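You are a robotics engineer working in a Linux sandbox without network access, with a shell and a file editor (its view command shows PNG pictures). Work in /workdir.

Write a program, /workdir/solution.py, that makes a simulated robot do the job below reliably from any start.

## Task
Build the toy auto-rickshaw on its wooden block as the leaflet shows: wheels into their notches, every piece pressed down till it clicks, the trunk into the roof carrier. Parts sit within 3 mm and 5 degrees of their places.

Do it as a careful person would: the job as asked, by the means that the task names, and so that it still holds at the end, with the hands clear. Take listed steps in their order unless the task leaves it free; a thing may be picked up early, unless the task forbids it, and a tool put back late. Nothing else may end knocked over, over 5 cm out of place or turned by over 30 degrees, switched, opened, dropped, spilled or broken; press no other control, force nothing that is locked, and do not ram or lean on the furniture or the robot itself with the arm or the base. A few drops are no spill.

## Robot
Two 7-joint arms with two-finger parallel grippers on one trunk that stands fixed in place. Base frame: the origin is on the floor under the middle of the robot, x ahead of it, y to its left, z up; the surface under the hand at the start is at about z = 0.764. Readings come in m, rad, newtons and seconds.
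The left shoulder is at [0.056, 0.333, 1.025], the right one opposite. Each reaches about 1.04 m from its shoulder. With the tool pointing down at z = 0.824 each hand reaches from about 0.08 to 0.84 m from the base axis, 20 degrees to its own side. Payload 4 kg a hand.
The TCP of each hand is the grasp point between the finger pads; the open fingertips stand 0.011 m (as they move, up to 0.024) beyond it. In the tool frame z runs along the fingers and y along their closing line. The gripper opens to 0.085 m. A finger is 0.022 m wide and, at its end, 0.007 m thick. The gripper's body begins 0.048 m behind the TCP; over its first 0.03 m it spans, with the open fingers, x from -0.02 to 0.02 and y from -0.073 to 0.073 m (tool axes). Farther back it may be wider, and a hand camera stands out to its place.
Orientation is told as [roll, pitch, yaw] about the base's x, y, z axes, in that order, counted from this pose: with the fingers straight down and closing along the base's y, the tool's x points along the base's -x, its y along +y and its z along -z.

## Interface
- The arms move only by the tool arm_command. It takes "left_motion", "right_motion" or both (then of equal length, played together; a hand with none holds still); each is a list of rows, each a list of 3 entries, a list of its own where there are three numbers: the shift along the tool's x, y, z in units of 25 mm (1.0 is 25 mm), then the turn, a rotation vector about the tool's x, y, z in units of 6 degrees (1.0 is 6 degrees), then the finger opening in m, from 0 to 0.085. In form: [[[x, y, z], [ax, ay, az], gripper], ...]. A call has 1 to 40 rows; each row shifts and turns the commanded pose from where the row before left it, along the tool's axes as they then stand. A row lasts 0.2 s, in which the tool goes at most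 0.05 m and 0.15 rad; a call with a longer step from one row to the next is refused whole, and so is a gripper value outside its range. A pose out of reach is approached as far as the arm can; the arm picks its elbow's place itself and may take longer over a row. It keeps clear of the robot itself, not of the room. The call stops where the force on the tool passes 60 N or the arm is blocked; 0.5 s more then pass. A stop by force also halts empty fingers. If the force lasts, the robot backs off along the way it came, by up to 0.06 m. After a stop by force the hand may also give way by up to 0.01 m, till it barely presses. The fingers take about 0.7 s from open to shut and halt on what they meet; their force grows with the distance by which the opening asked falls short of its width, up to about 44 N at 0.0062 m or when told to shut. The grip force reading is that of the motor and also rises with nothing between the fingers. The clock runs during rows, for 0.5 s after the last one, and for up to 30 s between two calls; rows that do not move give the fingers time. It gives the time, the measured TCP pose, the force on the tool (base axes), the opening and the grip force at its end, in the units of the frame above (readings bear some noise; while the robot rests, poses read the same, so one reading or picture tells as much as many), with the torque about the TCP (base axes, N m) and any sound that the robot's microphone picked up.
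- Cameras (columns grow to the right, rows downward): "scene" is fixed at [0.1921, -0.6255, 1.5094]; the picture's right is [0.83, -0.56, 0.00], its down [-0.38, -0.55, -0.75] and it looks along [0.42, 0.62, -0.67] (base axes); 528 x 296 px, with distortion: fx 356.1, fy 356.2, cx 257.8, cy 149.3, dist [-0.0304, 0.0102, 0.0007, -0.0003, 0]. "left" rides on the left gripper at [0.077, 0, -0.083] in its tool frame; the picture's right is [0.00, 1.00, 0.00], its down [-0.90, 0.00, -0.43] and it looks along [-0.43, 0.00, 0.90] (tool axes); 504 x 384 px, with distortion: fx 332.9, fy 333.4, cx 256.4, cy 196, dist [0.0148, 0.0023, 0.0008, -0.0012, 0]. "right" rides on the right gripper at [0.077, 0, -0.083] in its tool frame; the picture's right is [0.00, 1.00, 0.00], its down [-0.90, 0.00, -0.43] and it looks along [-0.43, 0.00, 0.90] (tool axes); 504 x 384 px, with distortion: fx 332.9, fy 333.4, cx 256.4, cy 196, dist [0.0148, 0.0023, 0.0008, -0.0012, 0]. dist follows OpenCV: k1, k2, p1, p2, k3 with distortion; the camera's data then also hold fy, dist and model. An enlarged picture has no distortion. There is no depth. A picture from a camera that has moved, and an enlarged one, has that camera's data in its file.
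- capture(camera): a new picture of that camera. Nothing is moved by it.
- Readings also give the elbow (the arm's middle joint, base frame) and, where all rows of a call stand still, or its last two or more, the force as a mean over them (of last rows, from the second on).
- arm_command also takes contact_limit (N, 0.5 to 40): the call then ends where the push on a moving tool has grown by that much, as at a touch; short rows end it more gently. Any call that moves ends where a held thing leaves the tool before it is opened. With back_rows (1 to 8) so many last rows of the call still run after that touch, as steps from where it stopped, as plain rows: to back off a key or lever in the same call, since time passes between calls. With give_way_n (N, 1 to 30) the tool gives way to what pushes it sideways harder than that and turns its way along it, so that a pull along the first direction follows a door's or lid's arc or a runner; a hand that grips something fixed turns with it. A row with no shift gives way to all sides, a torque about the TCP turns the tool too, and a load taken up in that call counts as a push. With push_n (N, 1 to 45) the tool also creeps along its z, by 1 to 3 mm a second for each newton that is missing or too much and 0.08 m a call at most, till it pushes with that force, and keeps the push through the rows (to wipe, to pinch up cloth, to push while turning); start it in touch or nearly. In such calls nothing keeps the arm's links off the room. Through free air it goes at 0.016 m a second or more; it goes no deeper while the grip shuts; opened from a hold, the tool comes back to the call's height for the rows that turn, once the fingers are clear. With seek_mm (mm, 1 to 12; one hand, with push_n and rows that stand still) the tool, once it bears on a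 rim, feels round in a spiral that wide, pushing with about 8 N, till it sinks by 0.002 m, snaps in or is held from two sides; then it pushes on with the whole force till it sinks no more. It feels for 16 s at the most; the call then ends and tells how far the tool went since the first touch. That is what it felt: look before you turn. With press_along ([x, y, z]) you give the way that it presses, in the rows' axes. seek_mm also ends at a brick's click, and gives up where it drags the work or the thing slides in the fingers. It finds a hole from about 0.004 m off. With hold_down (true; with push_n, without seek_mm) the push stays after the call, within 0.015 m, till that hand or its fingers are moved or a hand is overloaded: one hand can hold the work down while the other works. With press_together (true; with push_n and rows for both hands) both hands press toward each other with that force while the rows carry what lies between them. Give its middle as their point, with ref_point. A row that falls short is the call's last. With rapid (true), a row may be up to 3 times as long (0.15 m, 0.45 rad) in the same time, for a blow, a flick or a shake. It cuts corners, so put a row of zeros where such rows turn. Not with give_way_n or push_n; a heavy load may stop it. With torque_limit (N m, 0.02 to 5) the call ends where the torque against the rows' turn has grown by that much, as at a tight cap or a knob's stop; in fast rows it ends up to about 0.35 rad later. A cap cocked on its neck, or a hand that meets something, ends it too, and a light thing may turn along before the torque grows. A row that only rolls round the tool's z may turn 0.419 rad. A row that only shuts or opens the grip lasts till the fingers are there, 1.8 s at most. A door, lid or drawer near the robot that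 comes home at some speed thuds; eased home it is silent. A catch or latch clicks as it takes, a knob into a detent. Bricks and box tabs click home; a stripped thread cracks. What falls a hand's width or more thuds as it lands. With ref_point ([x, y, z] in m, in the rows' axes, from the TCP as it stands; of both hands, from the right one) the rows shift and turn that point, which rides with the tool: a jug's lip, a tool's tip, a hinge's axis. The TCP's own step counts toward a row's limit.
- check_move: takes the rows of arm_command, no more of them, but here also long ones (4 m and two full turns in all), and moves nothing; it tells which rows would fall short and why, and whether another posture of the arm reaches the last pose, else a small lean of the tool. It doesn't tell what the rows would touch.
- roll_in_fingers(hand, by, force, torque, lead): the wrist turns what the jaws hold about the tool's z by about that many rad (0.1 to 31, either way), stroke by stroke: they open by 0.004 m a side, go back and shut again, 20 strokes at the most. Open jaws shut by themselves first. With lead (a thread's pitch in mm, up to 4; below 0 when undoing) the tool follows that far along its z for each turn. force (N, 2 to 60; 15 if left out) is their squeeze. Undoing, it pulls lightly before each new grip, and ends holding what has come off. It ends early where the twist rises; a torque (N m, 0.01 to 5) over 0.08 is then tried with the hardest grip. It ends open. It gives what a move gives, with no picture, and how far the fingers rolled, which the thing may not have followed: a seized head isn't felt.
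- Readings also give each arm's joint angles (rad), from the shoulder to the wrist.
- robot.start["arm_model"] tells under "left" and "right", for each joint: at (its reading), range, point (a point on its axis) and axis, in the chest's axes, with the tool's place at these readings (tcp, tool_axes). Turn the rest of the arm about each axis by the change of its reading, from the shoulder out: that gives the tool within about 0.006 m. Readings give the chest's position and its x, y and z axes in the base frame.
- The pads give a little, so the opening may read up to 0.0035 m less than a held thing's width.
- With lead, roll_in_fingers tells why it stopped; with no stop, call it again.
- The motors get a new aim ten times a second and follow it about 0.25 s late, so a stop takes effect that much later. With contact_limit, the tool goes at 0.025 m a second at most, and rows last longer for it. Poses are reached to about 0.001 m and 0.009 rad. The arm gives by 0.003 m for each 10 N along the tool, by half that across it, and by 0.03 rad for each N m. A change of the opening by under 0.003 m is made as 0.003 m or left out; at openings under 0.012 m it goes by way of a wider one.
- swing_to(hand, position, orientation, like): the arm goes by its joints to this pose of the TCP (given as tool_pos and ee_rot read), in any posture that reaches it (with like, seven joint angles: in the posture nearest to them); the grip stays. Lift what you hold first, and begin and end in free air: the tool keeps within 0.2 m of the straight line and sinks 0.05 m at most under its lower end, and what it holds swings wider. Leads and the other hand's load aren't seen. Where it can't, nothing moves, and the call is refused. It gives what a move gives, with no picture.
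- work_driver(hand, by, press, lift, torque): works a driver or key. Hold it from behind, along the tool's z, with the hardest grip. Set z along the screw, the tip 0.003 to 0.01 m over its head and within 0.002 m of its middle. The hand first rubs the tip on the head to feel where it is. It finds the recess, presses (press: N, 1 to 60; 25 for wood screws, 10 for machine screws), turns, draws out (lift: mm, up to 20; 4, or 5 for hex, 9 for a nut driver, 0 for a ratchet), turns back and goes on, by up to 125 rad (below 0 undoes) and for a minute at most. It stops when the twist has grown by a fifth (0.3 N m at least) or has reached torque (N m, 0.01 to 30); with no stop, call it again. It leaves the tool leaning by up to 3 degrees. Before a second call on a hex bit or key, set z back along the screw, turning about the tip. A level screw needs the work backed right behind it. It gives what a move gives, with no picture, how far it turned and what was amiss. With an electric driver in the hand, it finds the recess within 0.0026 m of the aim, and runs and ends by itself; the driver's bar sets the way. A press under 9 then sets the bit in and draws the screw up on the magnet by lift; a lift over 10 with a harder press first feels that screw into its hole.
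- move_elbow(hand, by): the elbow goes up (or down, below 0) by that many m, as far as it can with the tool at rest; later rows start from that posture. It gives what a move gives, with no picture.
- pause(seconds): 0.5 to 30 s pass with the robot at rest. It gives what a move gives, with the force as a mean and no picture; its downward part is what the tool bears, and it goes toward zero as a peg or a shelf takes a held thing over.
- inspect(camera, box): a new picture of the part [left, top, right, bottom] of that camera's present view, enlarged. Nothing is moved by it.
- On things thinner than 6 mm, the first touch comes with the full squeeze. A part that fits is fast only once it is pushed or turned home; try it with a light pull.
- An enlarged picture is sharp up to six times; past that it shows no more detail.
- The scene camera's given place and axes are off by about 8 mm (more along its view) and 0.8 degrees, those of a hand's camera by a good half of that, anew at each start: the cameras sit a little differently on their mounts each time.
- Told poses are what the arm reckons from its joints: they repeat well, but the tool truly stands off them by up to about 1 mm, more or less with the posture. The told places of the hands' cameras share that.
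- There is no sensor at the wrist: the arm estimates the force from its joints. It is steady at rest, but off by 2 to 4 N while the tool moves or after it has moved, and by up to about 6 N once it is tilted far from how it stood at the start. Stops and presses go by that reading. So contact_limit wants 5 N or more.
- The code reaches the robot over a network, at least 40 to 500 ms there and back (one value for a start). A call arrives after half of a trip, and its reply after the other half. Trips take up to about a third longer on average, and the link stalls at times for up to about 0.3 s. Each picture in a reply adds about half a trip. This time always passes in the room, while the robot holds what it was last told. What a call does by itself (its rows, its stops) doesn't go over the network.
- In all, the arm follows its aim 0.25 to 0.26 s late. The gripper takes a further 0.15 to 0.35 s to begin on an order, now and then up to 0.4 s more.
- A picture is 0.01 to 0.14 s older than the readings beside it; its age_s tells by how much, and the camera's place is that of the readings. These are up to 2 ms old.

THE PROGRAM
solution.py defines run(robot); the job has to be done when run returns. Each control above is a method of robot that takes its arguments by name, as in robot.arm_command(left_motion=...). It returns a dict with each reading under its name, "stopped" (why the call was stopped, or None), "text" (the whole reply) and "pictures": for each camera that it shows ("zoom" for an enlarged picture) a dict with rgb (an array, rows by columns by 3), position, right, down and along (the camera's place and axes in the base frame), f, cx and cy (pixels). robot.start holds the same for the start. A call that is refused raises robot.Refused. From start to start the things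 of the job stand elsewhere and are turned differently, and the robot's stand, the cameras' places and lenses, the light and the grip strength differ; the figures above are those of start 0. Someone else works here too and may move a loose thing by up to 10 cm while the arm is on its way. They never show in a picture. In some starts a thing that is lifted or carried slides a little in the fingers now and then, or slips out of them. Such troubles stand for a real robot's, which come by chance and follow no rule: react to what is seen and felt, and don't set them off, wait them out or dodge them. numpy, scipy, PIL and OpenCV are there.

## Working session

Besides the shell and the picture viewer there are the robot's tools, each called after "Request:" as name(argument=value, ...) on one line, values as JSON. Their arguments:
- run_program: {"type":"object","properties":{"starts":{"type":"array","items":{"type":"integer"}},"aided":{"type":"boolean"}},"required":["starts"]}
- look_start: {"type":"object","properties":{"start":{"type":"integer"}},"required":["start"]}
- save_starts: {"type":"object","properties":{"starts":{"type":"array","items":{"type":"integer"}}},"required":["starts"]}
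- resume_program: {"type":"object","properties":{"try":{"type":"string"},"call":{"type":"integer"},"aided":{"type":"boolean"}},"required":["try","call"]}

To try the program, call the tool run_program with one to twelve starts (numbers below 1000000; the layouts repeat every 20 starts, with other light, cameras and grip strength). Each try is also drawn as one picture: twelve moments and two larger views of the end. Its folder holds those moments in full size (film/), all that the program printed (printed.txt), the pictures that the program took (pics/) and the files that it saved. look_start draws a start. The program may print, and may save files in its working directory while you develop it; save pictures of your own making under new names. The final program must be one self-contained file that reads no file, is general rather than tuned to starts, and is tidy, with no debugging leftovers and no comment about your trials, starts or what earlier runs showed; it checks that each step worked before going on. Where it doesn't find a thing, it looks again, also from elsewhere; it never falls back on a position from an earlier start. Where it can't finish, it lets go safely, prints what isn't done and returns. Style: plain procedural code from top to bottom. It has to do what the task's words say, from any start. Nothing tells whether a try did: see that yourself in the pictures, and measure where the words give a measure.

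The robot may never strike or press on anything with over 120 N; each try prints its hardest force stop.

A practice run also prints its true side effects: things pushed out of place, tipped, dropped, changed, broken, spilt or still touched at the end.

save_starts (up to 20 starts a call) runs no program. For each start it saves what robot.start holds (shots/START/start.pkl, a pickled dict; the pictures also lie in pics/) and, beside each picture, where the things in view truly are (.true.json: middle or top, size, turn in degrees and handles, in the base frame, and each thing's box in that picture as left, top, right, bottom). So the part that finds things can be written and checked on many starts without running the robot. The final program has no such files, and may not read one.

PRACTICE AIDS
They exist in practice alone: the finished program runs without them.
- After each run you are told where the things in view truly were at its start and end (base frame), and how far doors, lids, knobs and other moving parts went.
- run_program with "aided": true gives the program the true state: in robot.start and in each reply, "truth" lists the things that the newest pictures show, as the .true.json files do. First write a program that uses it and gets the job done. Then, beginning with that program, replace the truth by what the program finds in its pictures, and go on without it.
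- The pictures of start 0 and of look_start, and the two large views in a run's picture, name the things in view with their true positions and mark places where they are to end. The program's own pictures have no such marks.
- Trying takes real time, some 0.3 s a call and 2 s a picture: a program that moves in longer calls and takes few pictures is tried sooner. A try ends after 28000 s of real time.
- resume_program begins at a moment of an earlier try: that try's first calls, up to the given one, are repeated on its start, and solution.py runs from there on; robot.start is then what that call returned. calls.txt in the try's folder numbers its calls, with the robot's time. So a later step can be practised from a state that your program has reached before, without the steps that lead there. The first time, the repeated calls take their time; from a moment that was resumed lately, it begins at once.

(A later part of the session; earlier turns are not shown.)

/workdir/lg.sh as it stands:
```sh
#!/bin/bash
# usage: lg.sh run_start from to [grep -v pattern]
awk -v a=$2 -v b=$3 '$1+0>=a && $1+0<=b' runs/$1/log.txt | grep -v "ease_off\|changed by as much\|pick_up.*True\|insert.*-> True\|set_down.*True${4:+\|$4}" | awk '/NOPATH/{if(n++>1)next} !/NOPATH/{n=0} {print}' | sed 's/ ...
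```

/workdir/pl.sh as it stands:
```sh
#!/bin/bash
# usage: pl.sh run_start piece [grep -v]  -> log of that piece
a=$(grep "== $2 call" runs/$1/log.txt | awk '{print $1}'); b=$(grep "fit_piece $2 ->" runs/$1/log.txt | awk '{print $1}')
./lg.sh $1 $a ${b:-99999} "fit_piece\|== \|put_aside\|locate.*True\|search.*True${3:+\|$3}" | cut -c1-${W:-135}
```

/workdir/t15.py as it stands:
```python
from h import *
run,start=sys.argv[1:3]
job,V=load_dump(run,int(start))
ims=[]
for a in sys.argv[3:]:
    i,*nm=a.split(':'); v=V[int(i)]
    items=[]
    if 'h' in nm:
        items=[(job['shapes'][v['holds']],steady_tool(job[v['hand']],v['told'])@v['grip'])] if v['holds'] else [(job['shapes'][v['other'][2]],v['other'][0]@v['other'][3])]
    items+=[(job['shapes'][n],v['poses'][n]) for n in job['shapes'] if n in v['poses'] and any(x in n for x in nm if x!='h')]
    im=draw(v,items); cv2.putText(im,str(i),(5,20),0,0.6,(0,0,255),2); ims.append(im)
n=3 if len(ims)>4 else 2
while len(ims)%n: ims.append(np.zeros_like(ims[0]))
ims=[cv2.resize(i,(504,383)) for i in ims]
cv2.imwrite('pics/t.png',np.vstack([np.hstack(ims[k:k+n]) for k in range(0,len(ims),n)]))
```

View /workdir/runs/026_start227/film.png

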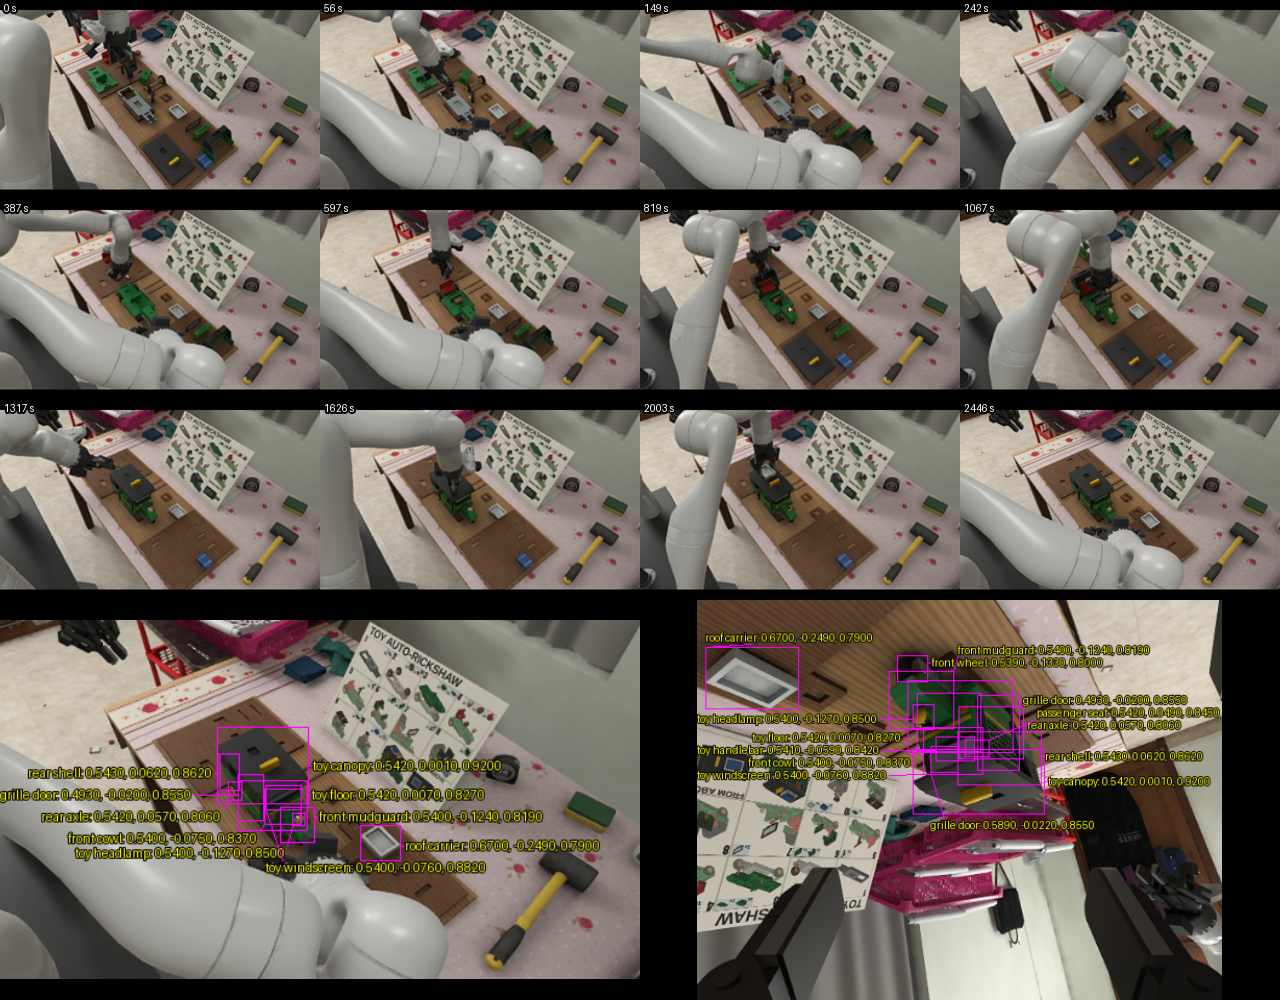

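```bash
cd /workdir && sed -n 1,198p src/b_models.py; python t15.py 026 227 75 79 84 89 >/dev/null
```

```text
# ---------------------------------------------------------------- the kit
# Vehicle axes: x forward, z up, origin in the mouth of the frame's main socket. A piece's origin is its peg's root.

def pair(make):
    return [make(-1), make(1)]


def frame_model():
    solids = [box((-50, 55), 72, (-16, 0), "grey"), box((-125.3, -117.3), 54, (-16, 0), "grey"),
              box((55, 77), 40, (-16, 0), "grey")]
    for back, notch, front, inner, outer in ((-125.3, -85.3, -50, 27, 36), (77, 105.2, 118.2, 9, 18)):
        for y in ((inner, outer), (-inner, -outer)):
            solids.append(box((back, front), y, (-16, -8), "grey"))
            solids += [prism([(end, -8), (end, 0), (notch + s * 5.2, 0), (notch + s * 3.8, -2), (notch + s * 3.8, -8)],
                             y, "grey") for end, s in ((back, -1), (front, 1))]
    return solids, mouth((0, 0, 0), 40.8, 24.8) + mouth((66, 0, 0), 10.8, 22.8)


def tyre(y):
    return [turned(1, [(y - 7.5, 22), (y - 4.5, 24.9), (y + 4.5, 24.9), (y + 7.5, 22)], "black", sides=28),
            turned(1, [(y - 7.8, 15), (y + 7.8, 15)], "yellow", sides=20)]


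def axle_model():
    return tyre(-45.5) + tyre(45.5) + [turned(1, [(-45, 3.5), (45, 3.5)], "chrome", sides=12)], []


def wheel_model():
    return tyre(0) + [turned(1, [(-17, 3.5), (17, 3.5)], "chrome", sides=12)], []


def floor_model():
    sockets = [(-115, 0, 10.6, 40.6), (-76, 0, 24.6, 30.6), (7, 0, 16.6, 22.6), (30, 0, 8.6, 8.6),
               (46.5, 0, 9.6, 40.6), (-8, 48, 60.6, 4.6), (-8, -48, 60.6, 4.6)]
    return ([box((-55, 55), 110, (0, 9), "green"), box((-125, -55), 74, (0, 9), "green"),
             box((-17, -9), 55.6, (6, 43.2), "green", 1.9), peg(40, 24, "green")],
            [rim for x, y, length, width in sockets for rim in mouth((x, y, 9), length, width)])


def mudguard_model():
    cheek = [(10, 0), (45.5, 0), (59.7, 19.7), (59.7, 21), (48.1, 25), (10, 25)]
    return ([box((-8.9, 48.1), 35.7, (25, 35), "green"), box((-8.9, 10), 35.7, (0, 25), "green"), peg(10, 22, "green"),
             prism([(48.1, 35), (61.1, 30.5), (68.5, 19.6), (66.3, 17.8), (48.1, 25)], 35.7, "green"),
             *pair(lambda s: prism(cheek, (s * 17.85, s * 13.85), "green"))], mouth((31.9, 0, 35), 10.6, 10.6))


def headlamp_model():
    return [turned(0, [(-11.1, 5.9), (-4.1, 10.8), (8.2, 10.8)], "chrome", (0, 0, 13.9)),
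            turned(0, [(8.2, 10), (10.6, 7.6), (12, 2)], "yellow", (0, 0, 13.9)),
            box(14, 14, (0, 6), "grey", 0.6), peg(10, 10, "chrome")], []


def driver_seat_model():
    return [box(24, 33.8, (0, 24), "tan", 4), peg(16, 22, "tan")], []


def passenger_seat_model():
    return [box((-22.8, 18.8), 67.4, (0, 21.7), "red", 3.6), box((-22.8, -12.2), 67.4, (17, 55.7), "red", 3.6),
            peg(24, 30, "red")], []


def handlebar_model():
    return [box(10.2, 10.8, (0, 51), "black", 0.6), turned(1, [(-17, 4.1), (17, 4.1)], "black", (0, 0, 53), 16),
            peg(8, 8, "black"), *pair(lambda s: turned(1, [(s * 17, 5.1), (s * 33, 5.1)], "red", (0, 0, 53), 16))], []


def shell_model():
    return ([box(20, 109.8, (51, 89.2), "black"), box(20, 109.8, (17, 51), "green"), box(20, 73, (0, 17), "green"),
             peg(10, 40, "green"), box((-10.6, -9), 60.5, (60, 80), "white"), box((-10.6, -9), 106, (42, 47), "yellow"),
             *pair(lambda s: box((-11, -9), (s * 36, s * 50), (24, 32), "red")),
             *pair(lambda s: box((10, 56.4), (s * 50.4, s * 54.7), (17, 51), "green")),
             *pair(lambda s: prism([(10, 51), (42.4, 51), (27, 88.8), (10, 88.8)], (s * 50.4, s * 54.7), "black"))],
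            mouth((0, 0, 89.2), 10.6, 36.8))


def cowl_model():
    return ([box(17, 83.9, (40, 49), "green"), box(17, 83.9, (0, 42.5), "green", 2.2), peg(9, 40, "green"),
             box((7, 8.9), 80, (32.5, 38), "yellow"),
             *pair(lambda s: box((7, 9), (s * 28, s * 38), (18.3, 26.3), "yellow"))], mouth((0, 0, 49), 4.6, 48.6))


def windscreen_model():
    return [box(6, 82, (0, 5.8), "black"), box(6, 82, (35, 39.8), "black"), peg(4, 48, "black"),
            *pair(lambda s: box(6, (s * 35, s * 41), (5.8, 35), "black"))], []


def door_model():
    return [box(85.7, 5, (0, 80.8), "green"), peg(60, 4, "green"), box(85, 5.8, (20.5, 25.5), "yellow")], []


def canopy_model():
    visor = [(153.6, 11.8), (168.2, 9.1), (176.9, 0.6), (175.5, -2.1), (153.6, 4.8)]
    return [box((-12, 154.6), 114, (0, 11.8), "black", 0.4), prism(visor, 109.6, "black"), peg(10, 36, "black"),
            box((107.6, 117.2), 43.7, (8, 32.7), "yellow", 2.6)], mouth((50, 0, 11.8), 24.6, 20.6)


def carrier_model():
    return [box(68, 54, (0, 3.8), "white"), peg(24, 20, "white"),
            *pair(lambda s: box((s * 28, s * 34), 54, (3.8, 13.3), "white")),
            *pair(lambda s: box(56, (s * 20, s * 27), (3.8, 13.3), "white"))], []


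def trunk_model():
    return [box(54, 37.6, (0.3, 25.7), "blue", 1.6),
            *pair(lambda s: box((s * 13.7, s * 16.3), 38.4, (0, 26), "yellow", 1))], []


BOARD_TOP, TRAY_TOP, TABLE_TOP = -33, -25, -41


def board_model():
    fittings = [((-410, -155), (-109.5, 196.5), TRAY_TOP), ((160, 400), (-109.5, 196.5), TRAY_TOP),
                ((105, 160), (97, 153), TRAY_TOP), ((-88, -81.5), (88, 201), -28), ((-49, -42.5), (88, 201), -28),
                ((2.5, 9.5), (124.5, 168), -28), ((41, 48), (124.5, 168), -28), ((7.5, 43), (127.5, 136.5), -20.7),
                ((7.5, 43), (154, 165), -20.7), ((-57.7, 62.2), 87.5, -17), ((-125.4, -114.5), 69, -17),
                ((-135.6, -125.5), 59, -11), *pair(lambda s: ((-50, 62.2), (s * 36.3, s * 43.8), -11)),
                *pair(lambda s: ((56, 62.2), (s * 21, s * 36.3), -11))]
    return [box((-424, 415), (-119, 210), (TABLE_TOP, BOARD_TOP), "wood"),
            *[box(x, y, (BOARD_TOP, top), "walnut") for x, y, top in fittings]], []


def leaflet_model():
    """The sheet as if it lay flat, its lower edge along x."""
    cells = [mouth((x, y, 0), 101.6, 88.4) for x in (-152.4, -50.8, 50.8, 152.4) for y in (51.2, 139.6, 228)]
    return [box(423, (-1, 299), (-4, 0), "paper")], [rim for cell in cells for rim in cell]


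HALF_TURN = [np.eye(4), rigid(about(EZ, 180))]
ROLLING = [rigid(about(EZ, flip) @ about(EY, spin)) for flip in (0, 180) for spin in range(0, 360, 15)]


def piece(model, place, pocket, pinches, twins=(np.eye(4),), clicks=True):
    """place and pocket: where the origin goes and where the board keeps it. twins: turns that leave it the same.

    A pinch is (closing axis, x range, y range, z range): a box whose two faces across that axis the pads may hold."""
    return dict(model=model, place=offset(*place), pocket=offset(*pocket), pinches=pinches, twins=twins, clicks=clicks)


DOOR_PINCHES = [(1, 85, 5, (0, 81)), (2, (32, 43), 5, (0, 81)), (2, (-43, -32), 5, (0, 81))]
KIT = {
    "rear axle": piece(axle_model, (-85.3, 0, -4.8), (-65.3, 145, -8),
                       [(0, 7, 60, 2), (1, 34, (38, 53), 34), (0, 50, (41, 50), 2)], ROLLING, False),
    "front wheel": piece(wheel_model, (105.2, 0, -4.8), (25, 145, -8),
                         [(1, 20, 15.4, (6, 21)), (0, 50, 9, 2)], ROLLING, False),
    "floor": piece(floor_model, (0, 0, 0.2), (-240, -50, TRAY_TOP),
                   [(0, (-17, -9), 52, (9, 41)), (1, (-16, -10), 55.6, (9, 41)), (1, (-125, -55), 74, (0, 9)),
                    (1, 40, 24, (-6, 0)), (2, 110, 110, (0, 9))]),
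    "mudguard": piece(mudguard_model, (66, 0, 0.2), (-195.1, 145, TRAY_TOP),
                      [(1, (-9, 47.5), 35.7, (0, 35)), (2, (10, 44), 35.7, (0, 35)), (2, 8, 20, (-7.3, 35))]),
    "headlamp": piece(headlamp_model, (97.9, 0, 35.4), (-185, 65, TRAY_TOP),
                      [(1, (-4, 8), 21.6, (13, 15)), (0, (-11.1, 12), 6, (11, 17)), (1, 13, 14, (0, 4)),
                       (2, 8, 6, (-7.3, 24.7))]),
    "driver seat": piece(driver_seat_model, (7, 0, 10), (-295, 65, TRAY_TOP),
                         [(0, 24, 26, (4, 20)), (1, 16, 33.8, (4, 20)), (2, 14, 20, (-7.3, 24))], HALF_TURN),
    "passenger seat": piece(passenger_seat_model, (-76, 0, 9.4), (-375, 65, TRAY_TOP),
                            [(0, (-22.8, -12.2), 60, (23, 52)), (1, (-19, 15), 67.4, (4, 18)),
                             (1, (-19, -16), 67.4, (18, 52)), (0, (-22.8, 18.8), 60, (4, 18)),
                             *pair(lambda s: (2, (-10, 15), (s * 16, s * 30), (0, 21.7)))]),
    "handlebar": piece(handlebar_model, (30, 0, 9.4), (-240, 65, TRAY_TOP),
                       [(0, 10.2, 10, (0, 54)), (1, 9, 10.8, (0, 47)), (1, 7, 66, (50, 56))], HALF_TURN),
    "rear shell": piece(shell_model, (-115, 0, 9.2), (341, 125, TRAY_TOP),
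                        [(0, (-10.3, 10), 100, (17, 89)), (0, 20, 73, (0, 17)), (1, 20, 73, (0, 17)),
                         *pair(lambda s: (1, (12, 56), (s * 50.4, s * 54.7), (17, 51))),
                         *pair(lambda s: (2, (12, 26), (s * 50.4, s * 54.7), (17, 88.8)))]),
    "cowl": piece(cowl_model, (46.5, 0, 9.2), (280, 125, TRAY_TOP),
                  [(0, (-8.5, 8.7), 82, (2, 49)), (2, 8, 38, (-7.3, 49)),
                   *pair(lambda s: (2, 14, (s * 22, s * 41), (0, 49)))]),
    "windscreen": piece(windscreen_model, (46.5, 0, 58.4), (230, 125, TRAY_TOP),
                        [(0, 6, 82, (35, 39.8)), (2, 3, 46, (-7.3, 39.8)),
                         *pair(lambda s: (0, 6, (s * 35, s * 41), (0, 39.8))),
                         *pair(lambda s: (2, 6, (s * 30, s * 41), (0, 39.8)))], HALF_TURN),
    "right door": piece(door_model, (-8, -48, 9.3), (-355, 130, TRAY_TOP), DOOR_PINCHES, HALF_TURN),
    "left door": piece(door_model, (-8, 48, 9.3), (-355, 170, TRAY_TOP), DOOR_PINCHES, HALF_TURN),
    "canopy": piece(canopy_model, (-115, 0, 99.3), (195, -50, TRAY_TOP),
                    [(0, (107.6, 117.2), 38, (12, 30)), (1, (109.6, 115.2), 43.7, (12, 30)), (0, 10, 36, (-6, 0)),
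                     (2, (-11, 153), 114, (0, 11.8))]),
    "roof carrier": piece(carrier_model, (-65, 0, 111.2), (130, 125, TRAY_TOP),
                          [(1, 68, 54, (0, 13.3)), (0, 68, 54, (0, 13.3))], HALF_TURN),
    "trunk": piece(trunk_model, (-65, 0, 115), (375, 45, TRAY_TOP),
                   [(1, 50, 37.8, (2, 24)), (0, 54, 34, (2, 24)), (2, 50, 34, (0, 26))], HALF_TURN, False),
}


@functools.cache
def shape_of(model, pitch=2.0):
    return build_shape(*model(), pitch=pitch)


@functools.cache
def vehicle_shape(names):
    """The frame with the named pieces on it, as one shape."""
    solids, rims = frame_model()
    for name in names:
        shift, (bodies, openings) = KIT[name]["place"][:3, 3], KIT[name]["model"]()
        solids += [moved(body, shift) for body in bodies]
        rims += [[a + shift, b + shift, *normals] for a, b, *normals in openings]
    return build_shape(solids, rims)
```

View /workdir/pics/t.png

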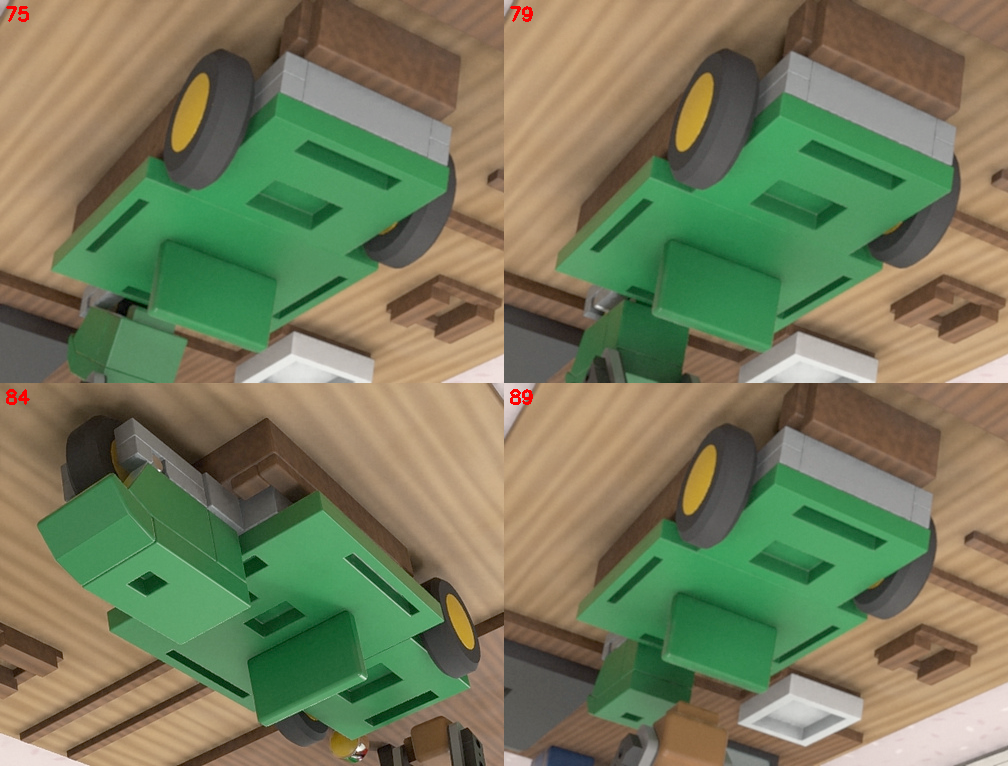

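```bash
cd /workdir && ./pl.sh 026_start164 "right door"; ./pl.sh 026_start164 "left door"; echo; ./pl.sh 026_start227 "left door"
```

```text
 672 PLAN right door <-355.2 130.1 -25.0|-0.1 0 0.5> l w5 come17 go17 tilt 0>0 tip(-0 0 57) 1s
 682 track v162 0.74 (1.5 -1.3 0|0.6 0.1 -0.4)
 693 check_grip v165 v166 0.44 (-0.2 0.3 1.7|0.3 0 0) | l163 0.63(0.8 -0.7 0) r164 0.60(-0.5 -0.1 0.8)
 702 check_grip v169 v170 0.39 (-0.2 -0.1 0|-0.2 0.2 0.1) | l167 0.57(-0.1 0.3 0) r168 0.59(-0.6 0 0.7)
 702 check_grip v169 v170 0.39 (-0.2 -0.1 0|-0.2 0.2 0.1)
 711 lower {10} at [0.4 -0.1 8.8] F [0.1 -0.8 3.0] w6.1 
 712 check_grip v173 v174 0.40 (-0.5 0.1 -0.1|-0.1 0.4 0.3) | l171 0.60(0.3 -0.2 0) r172 0.60(-0.9 -0.1 1.0)
 712 check_grip v173 v174 0.40 (-0.5 0.1 -0.1|-0.1 0.4 0.3)
 722 lower {10} at [-0.4 0 7.4] F [0.5 -0.1 -0.3] w6.1 
 725 PLAN left door <-354.8 170.3 -25.0|0 0 0.3> l w5 come17 go17 tilt 15>15 tip(4 0 60) 0s
 725 PLAN left door <-354.8 170.3 -25.0|0 0 0.3> l w5 come17 go17 tilt 15>15 tip(4 0 60) 0s
 733 track v175 0.68 (-0.8 -3.7 0|0.1 0 0.4)
 744 check_grip v178 v179 0.55 (0.2 -0.1 1.5|-0.2 0 -0.1) | l176 0.65(0.4 -0.5 0) r177 0.65(-0.6 0.1 0.9)
 753 check_grip v182 v183 0.49 (-2.3 0.9 -0.4|0.6 1.7 -0.3) | l180 0.52(-0.1 0 0) r181 0.64(-0.7 0.1 1.2)
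 761 lower {10} at [0.3 0.9 6.9] F [1.8 -1.8 2.2] w6.1 
 762 check_grip v186 v187 0.49 (-0.2 0.1 0.5|0.1 0.1 0) | l184 0.50(0.1 0.4 0) r185 0.62(-0.5 0 0.8)
 770 lower {10} at [0.8 0.3 7.1] F [0.5 -0.9 1.0] w6.1 
 772 check_grip v190 v191 0.48 (-0.2 0.1 -0.7|0.1 0 0) | l188 0.50(0.1 -0.2 0) r189 0.64(-0.7 0.1 1.2)
 780 lower {10} at [0.8 2.0 6.7] F [0.5 -2.3 0.3] w6.1 
 781 push_down {} at [0.8 2.0 6.7] F [-0.3 -1.4 4.7] w6.1 
 783 push_down {} at [1.3 3.1 5.9] F [-0.7 -0.5 8.8] w6.1 
 785 push_down {} at [1.4 6.4 3.2] F [1.7 0.4 10.6] w6.1 
 786 push_down {} at [1.6 6.4 2.8] F [1.8 1.1 15.3] w6.1 
 788 push_down {} at [1.8 6.5 2.6] F [1.1 2.1 19.7] w6.1 
 789 push_down {} at [2.2 7.3 2.3] F [1.4 1.9 24.1] w6.1 
 791 push_down {} at [1.9 7.7 1.6] F [0.8 4.4 27.8] w6.1 
 792 push_down {} at [2.3 8.3 1.4] F [0.4 5.4 32.0] w6.4 
 794 push_down {} at [2.3 8.7 1.1] F [0.5 5.7 34.1] w6.4 
 796 push_down {} at [2.3 9.2 0.8] F [0.5 7.0 36.4] w6.4 
 803 check_grip v194 v195 0.45 (-0.1 0 0.6|0 -0.9 0.1) | l192 0.44(0.3 1.0 0) r193 0.36(0 0.4 0.2)
 810 check_grip v198 v199 0.56 (1.4 -0.4 0.5|-0.3 -0.8 0.3) | l196 0.53(-0.3 -0.1 0) r197 0.39(-0.1 0.4 0.4)
 819 check_grip v202 v203 0.55 (1.7 0.2 2.0|0.2 4.2 -0.1) | l200 0.48(0.2 0.2 0) r201 0.38(-0.2 0.3 0.4)
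 826 lower {10} at [-0.5 -1.7 11.9] F [1.1 -1.0 0.1] w6.1 
 828 check_grip v206 v207 0.52 (-0.1 0.1 -0.6|0.1 -0.1 0.2) | l204 0.47(0.3 0.4 0) r205 0.38(-0.2 0.2 0.4)
 836 lower {10} at [-0.9 0.6 5.3] F [-0.7 -3.0 9.6] w6.1 
 837 push_down {} at [-0.8 1.2 5.1] F [-0.5 -2.5 14.0] w6.1 
 839 push_down {} at [-0.6 1.5 4.7] F [-0.8 -2.2 18.0] w6.1 
 840 push_down {} at [1.8 2.2 2.9] F [-0.3 -2.7 20.3] w6.1 
 842 push_down {} at [3.5 2.8 0.9] F [0 -3.9 22.3] w6.1 
 844 push_down {} at [4.2 3.1 0.5] F [0 -3.9 26.0] w6.1 
 845 push_down {} at [5.2 3.7 -0.1] F [-0.8 -3.8 30.5] w6.1 
 847 push_down {} at [5.3 4.0 -0.3] F [-0.9 -2.2 34.2] w6.4 
 848 push_down {} at [5.1 4.3 -0.3] F [-1.2 -1.7 37.4] w6.4 
 854 check_grip v210 v211 0.62 (-0.5 0.2 -0.8|0.1 1.0 -0.1) | l208 0.40(-1.0 0.4 0) r209 0.29(0 0 0.1)
 860 ! heard: snap
 860 check_grip v214 v215 0.75 (-7.7 0.3 -5.2|0.1 1.5 -0.1) | l212 0.42(0.6 -0.2 0) r213 0.57(-2.2 0.3 5.6)
 868 lower {10} at [-2.5 1.0 2.7] F [2.8 -1.4 3.3] w6.1 
 873 PLAN canopy <195.1 -49.7 -24.8|0 0.1 0> r w10 come22 go22 tilt 0>0 tip(112 -0 18) 1s

1133 PLAN left door <-355.1 170.6 -25.0|-0.1 0 0.1> l w5 come17 go17 tilt 0>0 tip(-0 0 57) 1s
1142 track v234 0.66 (0.4 -1.7 0|0.2 0 0.4)
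1157 check_grip v237 v238 0.43 (-0.6 -0.4 -0.6|-0.2 -0.5 0.6) | l235 0.49(-0.4 -1.7 0) r236 0.49(-0.8 -0.7 1.2)
1167 check_grip v241 v242 0.47 (0.7 -0.2 -0.4|-0.2 -0.6 -0.3) | l239 0.37(0 0.5 0) r240 0.46(-0.8 -0.5 0.8)
1176 lower {10} at [0.1 -0.1 11.2] F [0.3 1.4 3.2] w5.9 
1178 check_grip v245 v246 0.44 (0.2 -0.1 -0.1|0 -0.3 0.2) | l243 0.38(0.1 0.2 0) r244 0.50(-1.0 -0.9 1.3)
1188 lower {10} at [-0.2 3.1 10.2] F [0.4 0.4 5.2] w5.9 
1189 check_grip v249 v250 0.50 (0.2 0.5 0|0 0.3 -0.6) | l247 0.35(-0.1 -0.3 0) r248 0.49(-0.9 -0.7 1.4)
1198 lower {10} at [0.2 2.2 3.3] F [-0.6 1.7 8.8] w5.9 
1200 push_down {} at [0.2 2.6 3.1] F [-0.8 1.4 12.6] w5.9 
1202 push_down {} at [0.2 4.2 1.9] F [0.1 0.8 17.2] w5.9 
1204 push_down {} at [0.3 4.5 1.3] F [0.7 0.4 19.8] w5.9 
1206 push_down {} at [1.0 5.3 0.2] F [2.1 0.3 22.9] w5.9 
1208 push_down {} at [1.2 5.7 -0.1] F [1.4 0.8 27.8] w5.9 
1209 push_down {} at [2.4 6.0 -0.8] F [0.3 1.6 31.4] w5.9 
1211 push_down {} at [3.0 6.1 -1.1] F [-0.4 1.6 35.7] w5.9 
1213 push_down {} at [3.1 6.4 -1.1] F [-0.9 2.0 37.5] w5.9 
1216 ! heard: snap
1224 PLAN canopy <195.4 -50.0 -25.4|0 -0.2 0.1> r w10 come22 go22 tilt 0>0 tip(112 -0 18) 1s
```

```bash
cd /workdir && cat t15.py; ls runs/026_start164/pics | head -5; ls runs/026_start164/pics | wc -l; ./lg.sh 026_start163 0 9999 | grep -A14 "PLAN left door" | cut -c1-140
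```

```text
from h import *
run,start=sys.argv[1:3]
job,V=load_dump(run,int(start))
ims=[]
for a in sys.argv[3:]:
    i,*nm=a.split(':'); v=V[int(i)]
    items=[]
    if 'h' in nm:
        items=[(job['shapes'][v['holds']],steady_tool(job[v['hand']],v['told'])@v['grip'])] if v['holds'] else [(job['shapes'][v['other'][2]],v['other'][0]@v['other'][3])]
    items+=[(job['shapes'][n],v['poses'][n]) for n in job['shapes'] if n in v['poses'] and any(x in n for x in nm if x!='h')]
    im=draw(v,items); cv2.putText(im,str(i),(5,20),0,0.6,(0,0,255),2); ims.append(im)
n=3 if len(ims)>4 else 2
while len(ims)%n: ims.append(np.zeros_like(ims[0]))
ims=[cv2.resize(i,(504,383)) for i in ims]
cv2.imwrite('pics/t.png',np.vstack([np.hstack(ims[k:k+n]) for k in range(0,len(ims),n)]))
000_left.json
000_left.png
000_right.json
000_right.png
000_scene.json
520
1234 PLAN left door <-355.4 170.5 -25.0|-0.1 0 0.3> l w5 come17 go17 tilt 0>0 tip(-0 0 57) 1s
1242 track v240 0.63 (0.7 -1.5 0|-0.3 0.1 -0.3)
1256 check_grip v243 v244 0.69 (-0.4 0.7 -5.5|0.6 0.1 -0.2) | l241 0.58(-0.1 -0.6 0) r242 0.66(0 0.1 -0.2)
1265 check_grip v247 v248 0.50 (0.4 0.3 0.8|0.1 0.1 0) | l245 0.56(-0.2 0 0) r246 0.64(0.1 0.2 -0.2)
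1273 lower {10} at [0.9 4.3 14.4] F [-1.2 1.0 5.6] w6.0 
1274 check_grip v251 v252 0.55 (-0.5 0.7 0.7|0.3 -0.1 -0.1) | l249 0.57(0.4 -1.1 0) r250 0.63(0 0.2 -0.2)
1282 lower {10} at [0.6 0.1 8.1] F [-0.4 0.8 1.2] w6.0 
1285 fit_piece left door -> True
1285 == canopy call 627 frame [490 -93.8 805]
1285 PLAN canopy <195.0 -49.8 -25.7|0 -0.2 0> r w10 come22 go22 tilt 0>0 tip(112 -0 18) 1s
1297 track v253 0.83 (-0.1 -0.9 0.2|0.3 0.2 -0.3)
1309 check_grip v256 v257 0.59 (-0.7 0 1.3|-0.6 -0.2 0) | r254 0.31(-0.6 1.1 0) l255 0.70(0.4 1.1 1.2)
1315 check_grip v260 v261 0.61 (0 0 -0.3|0.1 -0.1 0) | r258 0.32(0.2 0 0) l259 0.64(0.4 1.1 1.2)
1324 lower {10} at [-0.4 0.6 0.5] F [-2.4 -1.3 4.1] w12.0 
1325 check_grip v264 v265 0.64 (0 0 0.1|-0.1 0 0) | r262 0.31(-0.4 0.1 0) l263 0.62(0.6 1.1 1.2)
```

```bash
cd /workdir && awk '$1>=1256 && $1<=1285' runs/026_start163/log.txt | cut -c1-250; python t15.py 026 163 247:h:floor 248:h:floor 251:h:floor 252:h:floor >/dev/null
```

```text
1256   check_grip v243 v244 0.69 (-0.4 0.7 -5.5|0.6 0.1 -0.2) | l241 0.58(-0.1 -0.6 0.0) r242 0.66(-0.0 0.1 -0.2)
1265   check_grip v247 v248 0.50 (0.4 0.3 0.8|0.1 0.1 -0.0) | l245 0.56(-0.2 -0.0 0.0) r246 0.64(0.1 0.2 -0.2)
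1273     ! stopped in row 11 (left hand): the force on the tool changed by as much as was asked; the commanded pose now lies on the row's lin
1273   lower {contact_limit:10} at [0.9, 4.3, 14.4] F [-1.2, 1.0, 5.6] w6.0 
1274   check_grip v251 v252 0.55 (-0.5 0.7 0.7|0.3 -0.1 -0.1) | l249 0.57(0.4 -1.1 0.0) r250 0.63(0.0 0.2 -0.2)
1282     ! stopped in row 9 (left hand): the force on the tool changed by as much as was asked; the commanded pose now lies on the row's line heard: snap
1282   lower {contact_limit:10} at [0.6, 0.1, 8.1] F [-0.4, 0.8, 1.2] w6.0 
1285  insert left door -> True
1285 fit_piece left door -> True
1285 == canopy call 627 frame [490 -93.8 805]
1285  PLAN canopy <195.0 -49.8 -25.7|0.0 -0.2 0.0> r w10 come22 go22 tilt 0>0 tip(112 -0 18) lean0 1s
```

View /workdir/pics/t.png

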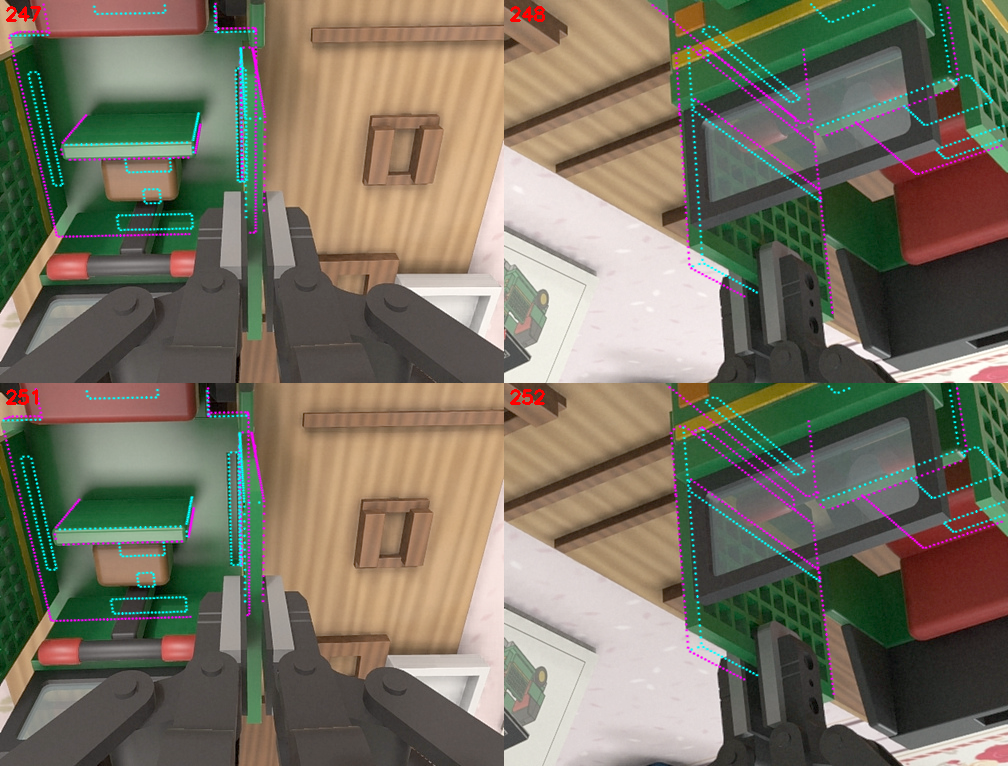

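```bash
cd /workdir && ./pl.sh 026_start221 "cowl" | head -40; echo; ./pl.sh 026_start230 "roof carrier" | head -12; echo; ./pl.sh 026_start163 "headlamp" | head -12; echo;  ./pl.sh 026_start230 "headlamp" | awk 'NR<16 || NR>36' | head -50
```

```text
 773 PLAN cowl <280.0 125.6 -25.1|0 0.1 0.2> r w17 come29 go29 tilt 15>15 tip(0 -47 24) 4s
 784 track v168 0.91 (1.8 -0.1 0|-0.1 -0.9 -0.6)
 794 check_grip v171 v172 0.75 (0.2 0.1 -1.1|-0.2 -0.4 0.3) | r169 0.68(-0.8 -0.3 0) l170 0.69(1.3 -1.9 0.7)
 801 check_grip v175 v176 0.66 (0.1 0.3 -0.1|0.2 -0.2 0) | r173 0.41(-0.1 0 0) l174 0.75(1.4 -2.0 0.7)
 808 lower {10} at [-0.6 -0.7 7.1] F [-0.3 0.8 1.4] w16.7 
 810 check_grip v179 v180 0.67 (0.4 -0.4 -0.3|-0.1 -0.4 -0.1) | r177 0.41(-0.4 -0.2 0) l178 0.74(1.4 -1.4 0.9)
 817 lower {10} at [0.5 0.7 6.8] F [0.3 2.1 1.1] w16.7 
 819 push_down {} at [0.6 0.9 6.8] F [-1.6 0.7 7.4] w16.7 
 820 push_down {} at [0.6 1.0 6.8] F [-3.1 0.3 10.6] w16.7 
 823 check_grip v183 v184 0.65 (0 0.1 0.1|-0.1 0 0) | r181 0.41(0.5 -0.1 0) l182 0.76(1.2 -1.3 0.7)
 830 lower {10} at [-0.7 2.0 7.3] F [-0.3 1.4 0.6] w16.7 
 831 NOPATH right <47.0 -51.1 69.1|-178.9 -15.2 89.5> <47.2 -53.1 133.0|-179.0 -15.2 89.6>
 831 NOPATH right <47.0 -51.1 69.1|-178.9 -15.2 89.5> <47.2 -53.1 133.0|-179.0 -15.2 89.6>
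 831 insert cowl -> False
 833 NOPATH right <46.9 -51.1 70.0|-178.9 -15.2 89.5> <-355.2 -112.8 56.1|-178.9 -15.2 89.5>
 833 NOPATH right <46.9 -51.1 70.0|-178.9 -15.2 89.5> <-355.2 -112.8 56.1|-178.9 -15.2 89.5>
 885 study cowl v188.. False 0.279 None
 912 study cowl v191.. False 0.331 None
 912 locate cowl -> False
 975 study cowl v204.. False 0.326 None
 975 locate cowl -> False
1036 study cowl v212.. True 0.437 <49.5 -5.0 14.1|-6.8 -2.1 0.7>
1036 PLAN cowl <49.5 -5.0 14.1|-6.8 -2.1 0.7> r w17 come29 go29 tilt 8>15 tip(0 -47 24) 1s
1049 track v215 0.66 (-0.6 1.1 0.2|0 0.1 0.1)
1058 check_grip v218 v219 0.89 (0.2 -1.1 0|-0.3 -0.5 -0.3) | r216 0.72(0 0.4 0) l217 0.69(1.4 -2.1 0.5)
1065 check_grip v222 v223 0.69 (0.3 0.2 -0.2|0 -0.4 0.1) | r220 0.39(0.1 0.1 0) l221 0.76(1.5 -2.2 0.5)
1072 lower {10} at [0 0.2 0.8] F [-1.1 -0.2 5.5] w17.2 
1074 push_down {} at [0 0.4 0.8] F [-2.3 -0.7 9.1] w17.2 
1075 check_grip v226 v227 0.43 (0 -0.1 0.1|-0.4 -0.1 0.1) | r224 0.35(-1.3 -0.5 0) l225 0.76(1.7 -2.1 0.4)
1081 inspect_piece v230 v231 0.67 (-0.4 0.3 1.5|0 0.2 0.8) | r228 0.58(0.2 0.3 0) l229 0.73(1.6 -2.2 0.3)
1100 lower {8} at [51.2 2.8 59.9] F [0.5 0.3 1.3] w0.0 
1101 push_down {} at [51.3 3.6 59.3] F [-0.1 0.1 6.5] w0.0 
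1103 push_down {} at [51.4 3.8 59.1] F [-2.6 -0.9 12.9] w0.0 
1104 push_down {} at [51.2 3.7 59.0] F [-2.6 -1.5 17.2] w0.0 
1106 push_down {} at [51.1 3.8 58.9] F [-4.7 -2.2 23.4] w0.0 
1108 push_down {} at [50.9 3.7 58.8] F [-6.9 -3.0 29.6] w0.0 
1109 ! heard: snap
1109 push_down {} at [51.9 2.7 58.0] F [-10.3 -4.8 34.3] w0.0 
1116 press_home cowl -> right
1116 PLAN windscreen <230.0 125.4 -25.1|0 0 0.1> r w6 come18 go18 tilt 0>0 tip(0 -0 28) 1s

1541 press_home canopy -> left
1541 PLAN roof carrier <87.4 91.0 -24.9|-0.3 -1.9 27.2> r w54 come66 go66 tilt 13>15 tip(0 0 8) 1s
1552 track v329 0.88 (-0.8 0.8 0.2|0 -0.1 0)
1560 NOPATH right <90.5 93.4 21.0|179.8 12.9 27.1> <-59.4 0.2 163.2|180.0 15.0 0>
1560 NOPATH right <90.5 93.4 21.0|179.8 12.9 27.1> <-59.4 0.2 163.2|180.0 15.0 0>
1560 insert roof carrier -> False
1562 NOPATH right <90.5 93.3 20.7|179.8 12.9 27.1> <-351.0 -57.9 35.0|179.8 12.9 27.1>
1562 NOPATH right <90.5 93.3 20.7|179.8 12.9 27.1> <-351.0 -57.9 35.0|179.8 12.9 27.1>
1574 lower {6} at [280.1 135.2 -126.5] F [0.4 -1.7 -1.2] w54.0 
1599 study roof carrier v333.. True 0.871 <215.0 134.7 -17.3|-0.2 0.2 27.3>
1599 PLAN roof carrier <215.0 134.7 -17.3|-0.2 0.2 27.3> r w54 come66 go66 tilt 0>0 tip(-0 0 5) 1s
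1607 track v336 0.91 (0 -0.1 0.1|-0.2 0 0)

 680 PLAN headlamp <96.7 81.2 -24.5|82.8 -35.3 -18.6> r w32 come44 go44 tilt 8>60 tip(5 -2 9) STOP <-305.9 -43.0 -13.9|169.7 -90.0 0> 2
 691 track v148 0.79 (1.5 -1.2 0.8|-1.0 -1.3 -0.3)
 699 NOPATH right <98.7 73.3 19.7|174.4 -5.5 -23.8> <-300.9 -63.6 28.0|180.0 -59.9 79.7>
 699 NOPATH right <98.7 73.3 19.7|174.4 -5.5 -23.8> <-300.9 -63.6 28.0|180.0 -59.9 79.7>
 699 set_down headlamp -> False
 710 lower {6} at [-420.3 -67.3 -52.1] F [-1.2 0.7 1.6] w31.6 
 741 study headlamp v152.. True 0.698 <-322.7 -66.2 -14.9|82.3 -39.7 -17.9>
 741 PLAN headlamp <-322.7 -66.2 -14.9|82.3 -39.7 -17.9> l w32 come44 go44 tilt 21>30 tip(-0 -0 9) STOP <-204.9 -33.9 -13.9|89.7 -90.0 
 758 track v155 0.70 (-0.1 0 0.2|-0.4 -0.5 0.2)
 770 check_grip v158 v159 0.75 (0.7 -1.3 -0.1|0.1 -0.1 -2.7) | l156 0.21(0.4 -0.1 0) r157 0.76(0.4 -0.4 -0.3)
 778 lower {5} at [-302.4 -33.4 -49.5] F [-0.3 1.2 0.2] w31.6 
 781 PLAN headlamp <-204.5 -33.0 -13.9|89.7 -90.0 0> r w22 come34 go34 tilt 45>45 tip(-0 0 12) 0s

 752 PLAN headlamp <-185.0 65.0 -25.0|0 0 0> r w22 come34 go34 tilt 0>0 tip(2 0 3) 1s
 766 track v141 0.74 (-0.2 -0.9 0|0 0.1 0.3)
 776 check_grip v144 v145 0.47 (0.3 0.2 0.5|0 -0.2 0) | r142 0.54(0.4 0.3 0) l143 0.79(0.1 -0.1 0.5)
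 781 check_grip v148 v149 0.48 (0.4 -0.1 0|0 -0.8 0.1) | r146 0.53(0.1 -0.3 0) l147 0.78(0 0.1 0.4)
 788 lower {10} at [-0.2 0.7 6.2] F [0.2 0.5 1.7] w21.6 
 790 check_grip v152 v153 0.48 (0.1 0 0.1|-0.1 -0.5 0.1) | r150 0.52(-0.2 0.2 0) l151 0.78(0.2 -0.1 0.4)
 797 lower {10} at [0.2 0.5 6.5] F [0 -0.7 1.1] w21.6 
 798 check_grip v156 v157 0.47 (0 0.1 0.1|0 -0.3 0.1) | r154 0.52(0.1 -0.3 0) l155 0.77(0.1 0.1 0.4)
 805 lower {10} at [0 3.1 6.0] F [-0.3 -1.3 1.6] w21.6 
 808 check_grip v160 v161 0.50 (0 0 0.1|-0.1 0 0) | r158 0.55(0 0 0) l159 0.79(-0.1 0.1 0.4)
 813 check_grip v164 v165 0.49 (0.1 0 -0.2|0 -0.1 0.1) | r162 0.53(-0.2 -0.1 0) l163 0.78(0 0.2 0.5)
 820 lower {10} at [1.1 -1.2 7.0] F [0.3 -3.0 2.9] w21.6 
 821 check_grip v168 v169 0.46 (-0.1 0.1 0.2|-0.1 -0.2 0) | r166 0.51(-0.2 0 0) l167 0.75(0.2 -0.2 0.3)
 828 lower {10} at [-1.5 1.1 7.7] F [0.5 -1.2 1.2] w21.6 
 830 check_grip v172 v173 0.47 (0 0 0.1|-0.1 0.1 0) | r170 0.54(0 -0.3 0) l171 0.75(0.2 0 0.3)
 934 lower {6} at [-468.6 -76.5 -53.4] F [-1.3 -1.3 1.9] w21.3 
 971 study headlamp v221.. True 0.739 <-369.7 -80.0 -17.9|-75.2 -2.4 -0.9>
 971 PLAN headlamp <-369.7 -80.0 -17.9|-75.2 -2.4 -0.9> l w23 come35 go35 tilt 15>60 tip(0 1 14) 0s
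 981 track v224 0.29 (0.3 0 0.2|-0.1 -0.1 0)
 993 check_grip v227 v228 0.63 (0 0.2 -0.1|0.3 0 0) | l225 0.38(-0.7 0.5 0) r226 0.34(0.5 -0.3 -0.3)
 998 check_grip v231 v232 0.64 (0 0.1 0|0.3 0 0) | l229 0.39(0.2 0.3 0) r230 0.28(0.2 -0.4 -0.4)
1005 lower {10} at [0.7 0.3 2.3] F [-2.6 1.9 5.2] w22.8 
1006 check_grip v235 v236 0.68 (0 -0.1 -0.2|0 0 0) | l233 0.41(0.1 0.2 0) r234 0.30(0 -0.7 -0.6)
1012 inspect_piece v239 v240 0.68 (0.4 -0.6 2.9|-0.1 -0.1 -0.6) | l237 0.67(-0.2 0.1 0) r238 0.58(0.1 -0.6 -0.7)
1026 lower {8} at [-73.1 0.3 32.3] F [-0.6 -0.2 1.8] w0.0 
1027 press_home {push_n:12} at [-73.1 0.4 32.1] F [-3.1 1.9 11.9] w0.0
1037 lower {8} at [99.0 0.6 61.4] F [0.8 -1.6 5.6] w0.0 
1039 ! heard: snap
1039 push_down {} at [98.7 0.7 60.6] F [-1.1 -1.2 10.5] w0.0 
1048 press_home headlamp -> right
1048 PLAN handlebar <-240.2 64.9 -24.9|0 0 0> l w10 come22 go22 tilt 0>0 tip(0 0 30) 1s
```

```bash
cd /workdir && python t15.py 026 230 141:headlamp 148:h:mudguard 149:h:mudguard 152:h  >/dev/null; ./pl.sh 026_start230 "headlamp" | grep lower | cut -c1-70; ./pl.sh 026_start230 "mudguard" | tail -12
```

```text
 788 lower {10} at [-0.2 0.7 6.2] F [0.2 0.5 1.7] w21.6 
 797 lower {10} at [0.2 0.5 6.5] F [0 -0.7 1.1] w21.6 
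 805 lower {10} at [0 3.1 6.0] F [-0.3 -1.3 1.6] w21.6 
 820 lower {10} at [1.1 -1.2 7.0] F [0.3 -3.0 2.9] w21.6 
 828 lower {10} at [-1.5 1.1 7.7] F [0.5 -1.2 1.2] w21.6 
 837 lower {10} at [1.8 -0.4 6.9] F [0.3 -0.4 2.0] w21.6 
 851 lower {10} at [-1.2 -0.2 7.6] F [-0.2 -0.3 1.8] w21.6 
 860 lower {10} at [1.9 1.2 6.5] F [-0.6 -1.3 0.8] w21.6 
 868 lower {10} at [-1.1 3.1 7.4] F [0.2 -1.4 1.0] w21.6 
 883 lower {10} at [-3.4 0.2 7.6] F [0.5 -0.5 1.1] w21.6 
 891 lower {10} at [-2.2 -1.6 7.7] F [-0.8 -1.0 -0.3] w21.6 
 900 lower {10} at [0.8 -2.7 7.3] F [0.9 -0.9 0.2] w21.6 
 914 lower {10} at [4.1 -0.1 7.5] F [-0.4 -0.2 2.7] w21.3 
 923 lower {10} at [1.4 2.5 6.2] F [0.2 -1.1 1.5] w21.3 
 934 lower {6} at [-468.6 -76.5 -53.4] F [-1.3 -1.3 1.9] w21.3 
1005 lower {10} at [0.7 0.3 2.3] F [-2.6 1.9 5.2] w22.8 
1026 lower {8} at [-73.1 0.3 32.3] F [-0.6 -0.2 1.8] w0.0 
1037 lower {8} at [99.0 0.6 61.4] F [0.8 -1.6 5.6] w0.0 
 581 track v109 0.72 (0 0.1 0|0 0 0)
 594 check_grip v112 v113 0.76 (2.4 -0.4 6.7|0.4 -19.2 0.9) | l110 0.15(1.0 1.1 0) r111 0.81(-0.7 -0.5 0.5)
 602 lower {5} at [-381.0 -55.9 -12.5] F [-2.8 1.0 -1.7] w36.0 
 605 PLAN mudguard <-314.8 -55.9 -16.1|169.9 -90.0 0> r w36 come48 go48 tilt 45>45 tip(3 0 24) 0s
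 613 track v114 0.88 (-0.1 0.3 -2.3|1.5 0.8 0)
 628 check_grip v117 v118 0.64 (0.8 0 -1.5|-0.1 -1.6 0.1) | r115 0.78(-1.5 0.2 0) l116 0.85(0.3 0.1 0.5)
 633 check_grip v121 v122 0.62 (-0.7 -0.2 0.3|0 0.1 0.1) | r119 0.77(0.4 0 0) l120 0.84(0.1 0.1 0.4)
 640 lower {10} at [-0.4 0.4 1.0] F [1.0 -2.5 6.1] w36.0 
 642 push_down {} at [-0.4 0.4 0.8] F [-0.2 -3.9 15.1] w36.0 
 644 ! heard: snap
 644 push_down {} at [-0.1 0.1 -0.5] F [-1.6 -5.1 21.9] w36.0 
 649 PLAN driver seat <-295.3 65.0 -25.0|0 0 0.1> l w34 come39 go46 tilt 0>0 tip(-0 0 12) 1s
```

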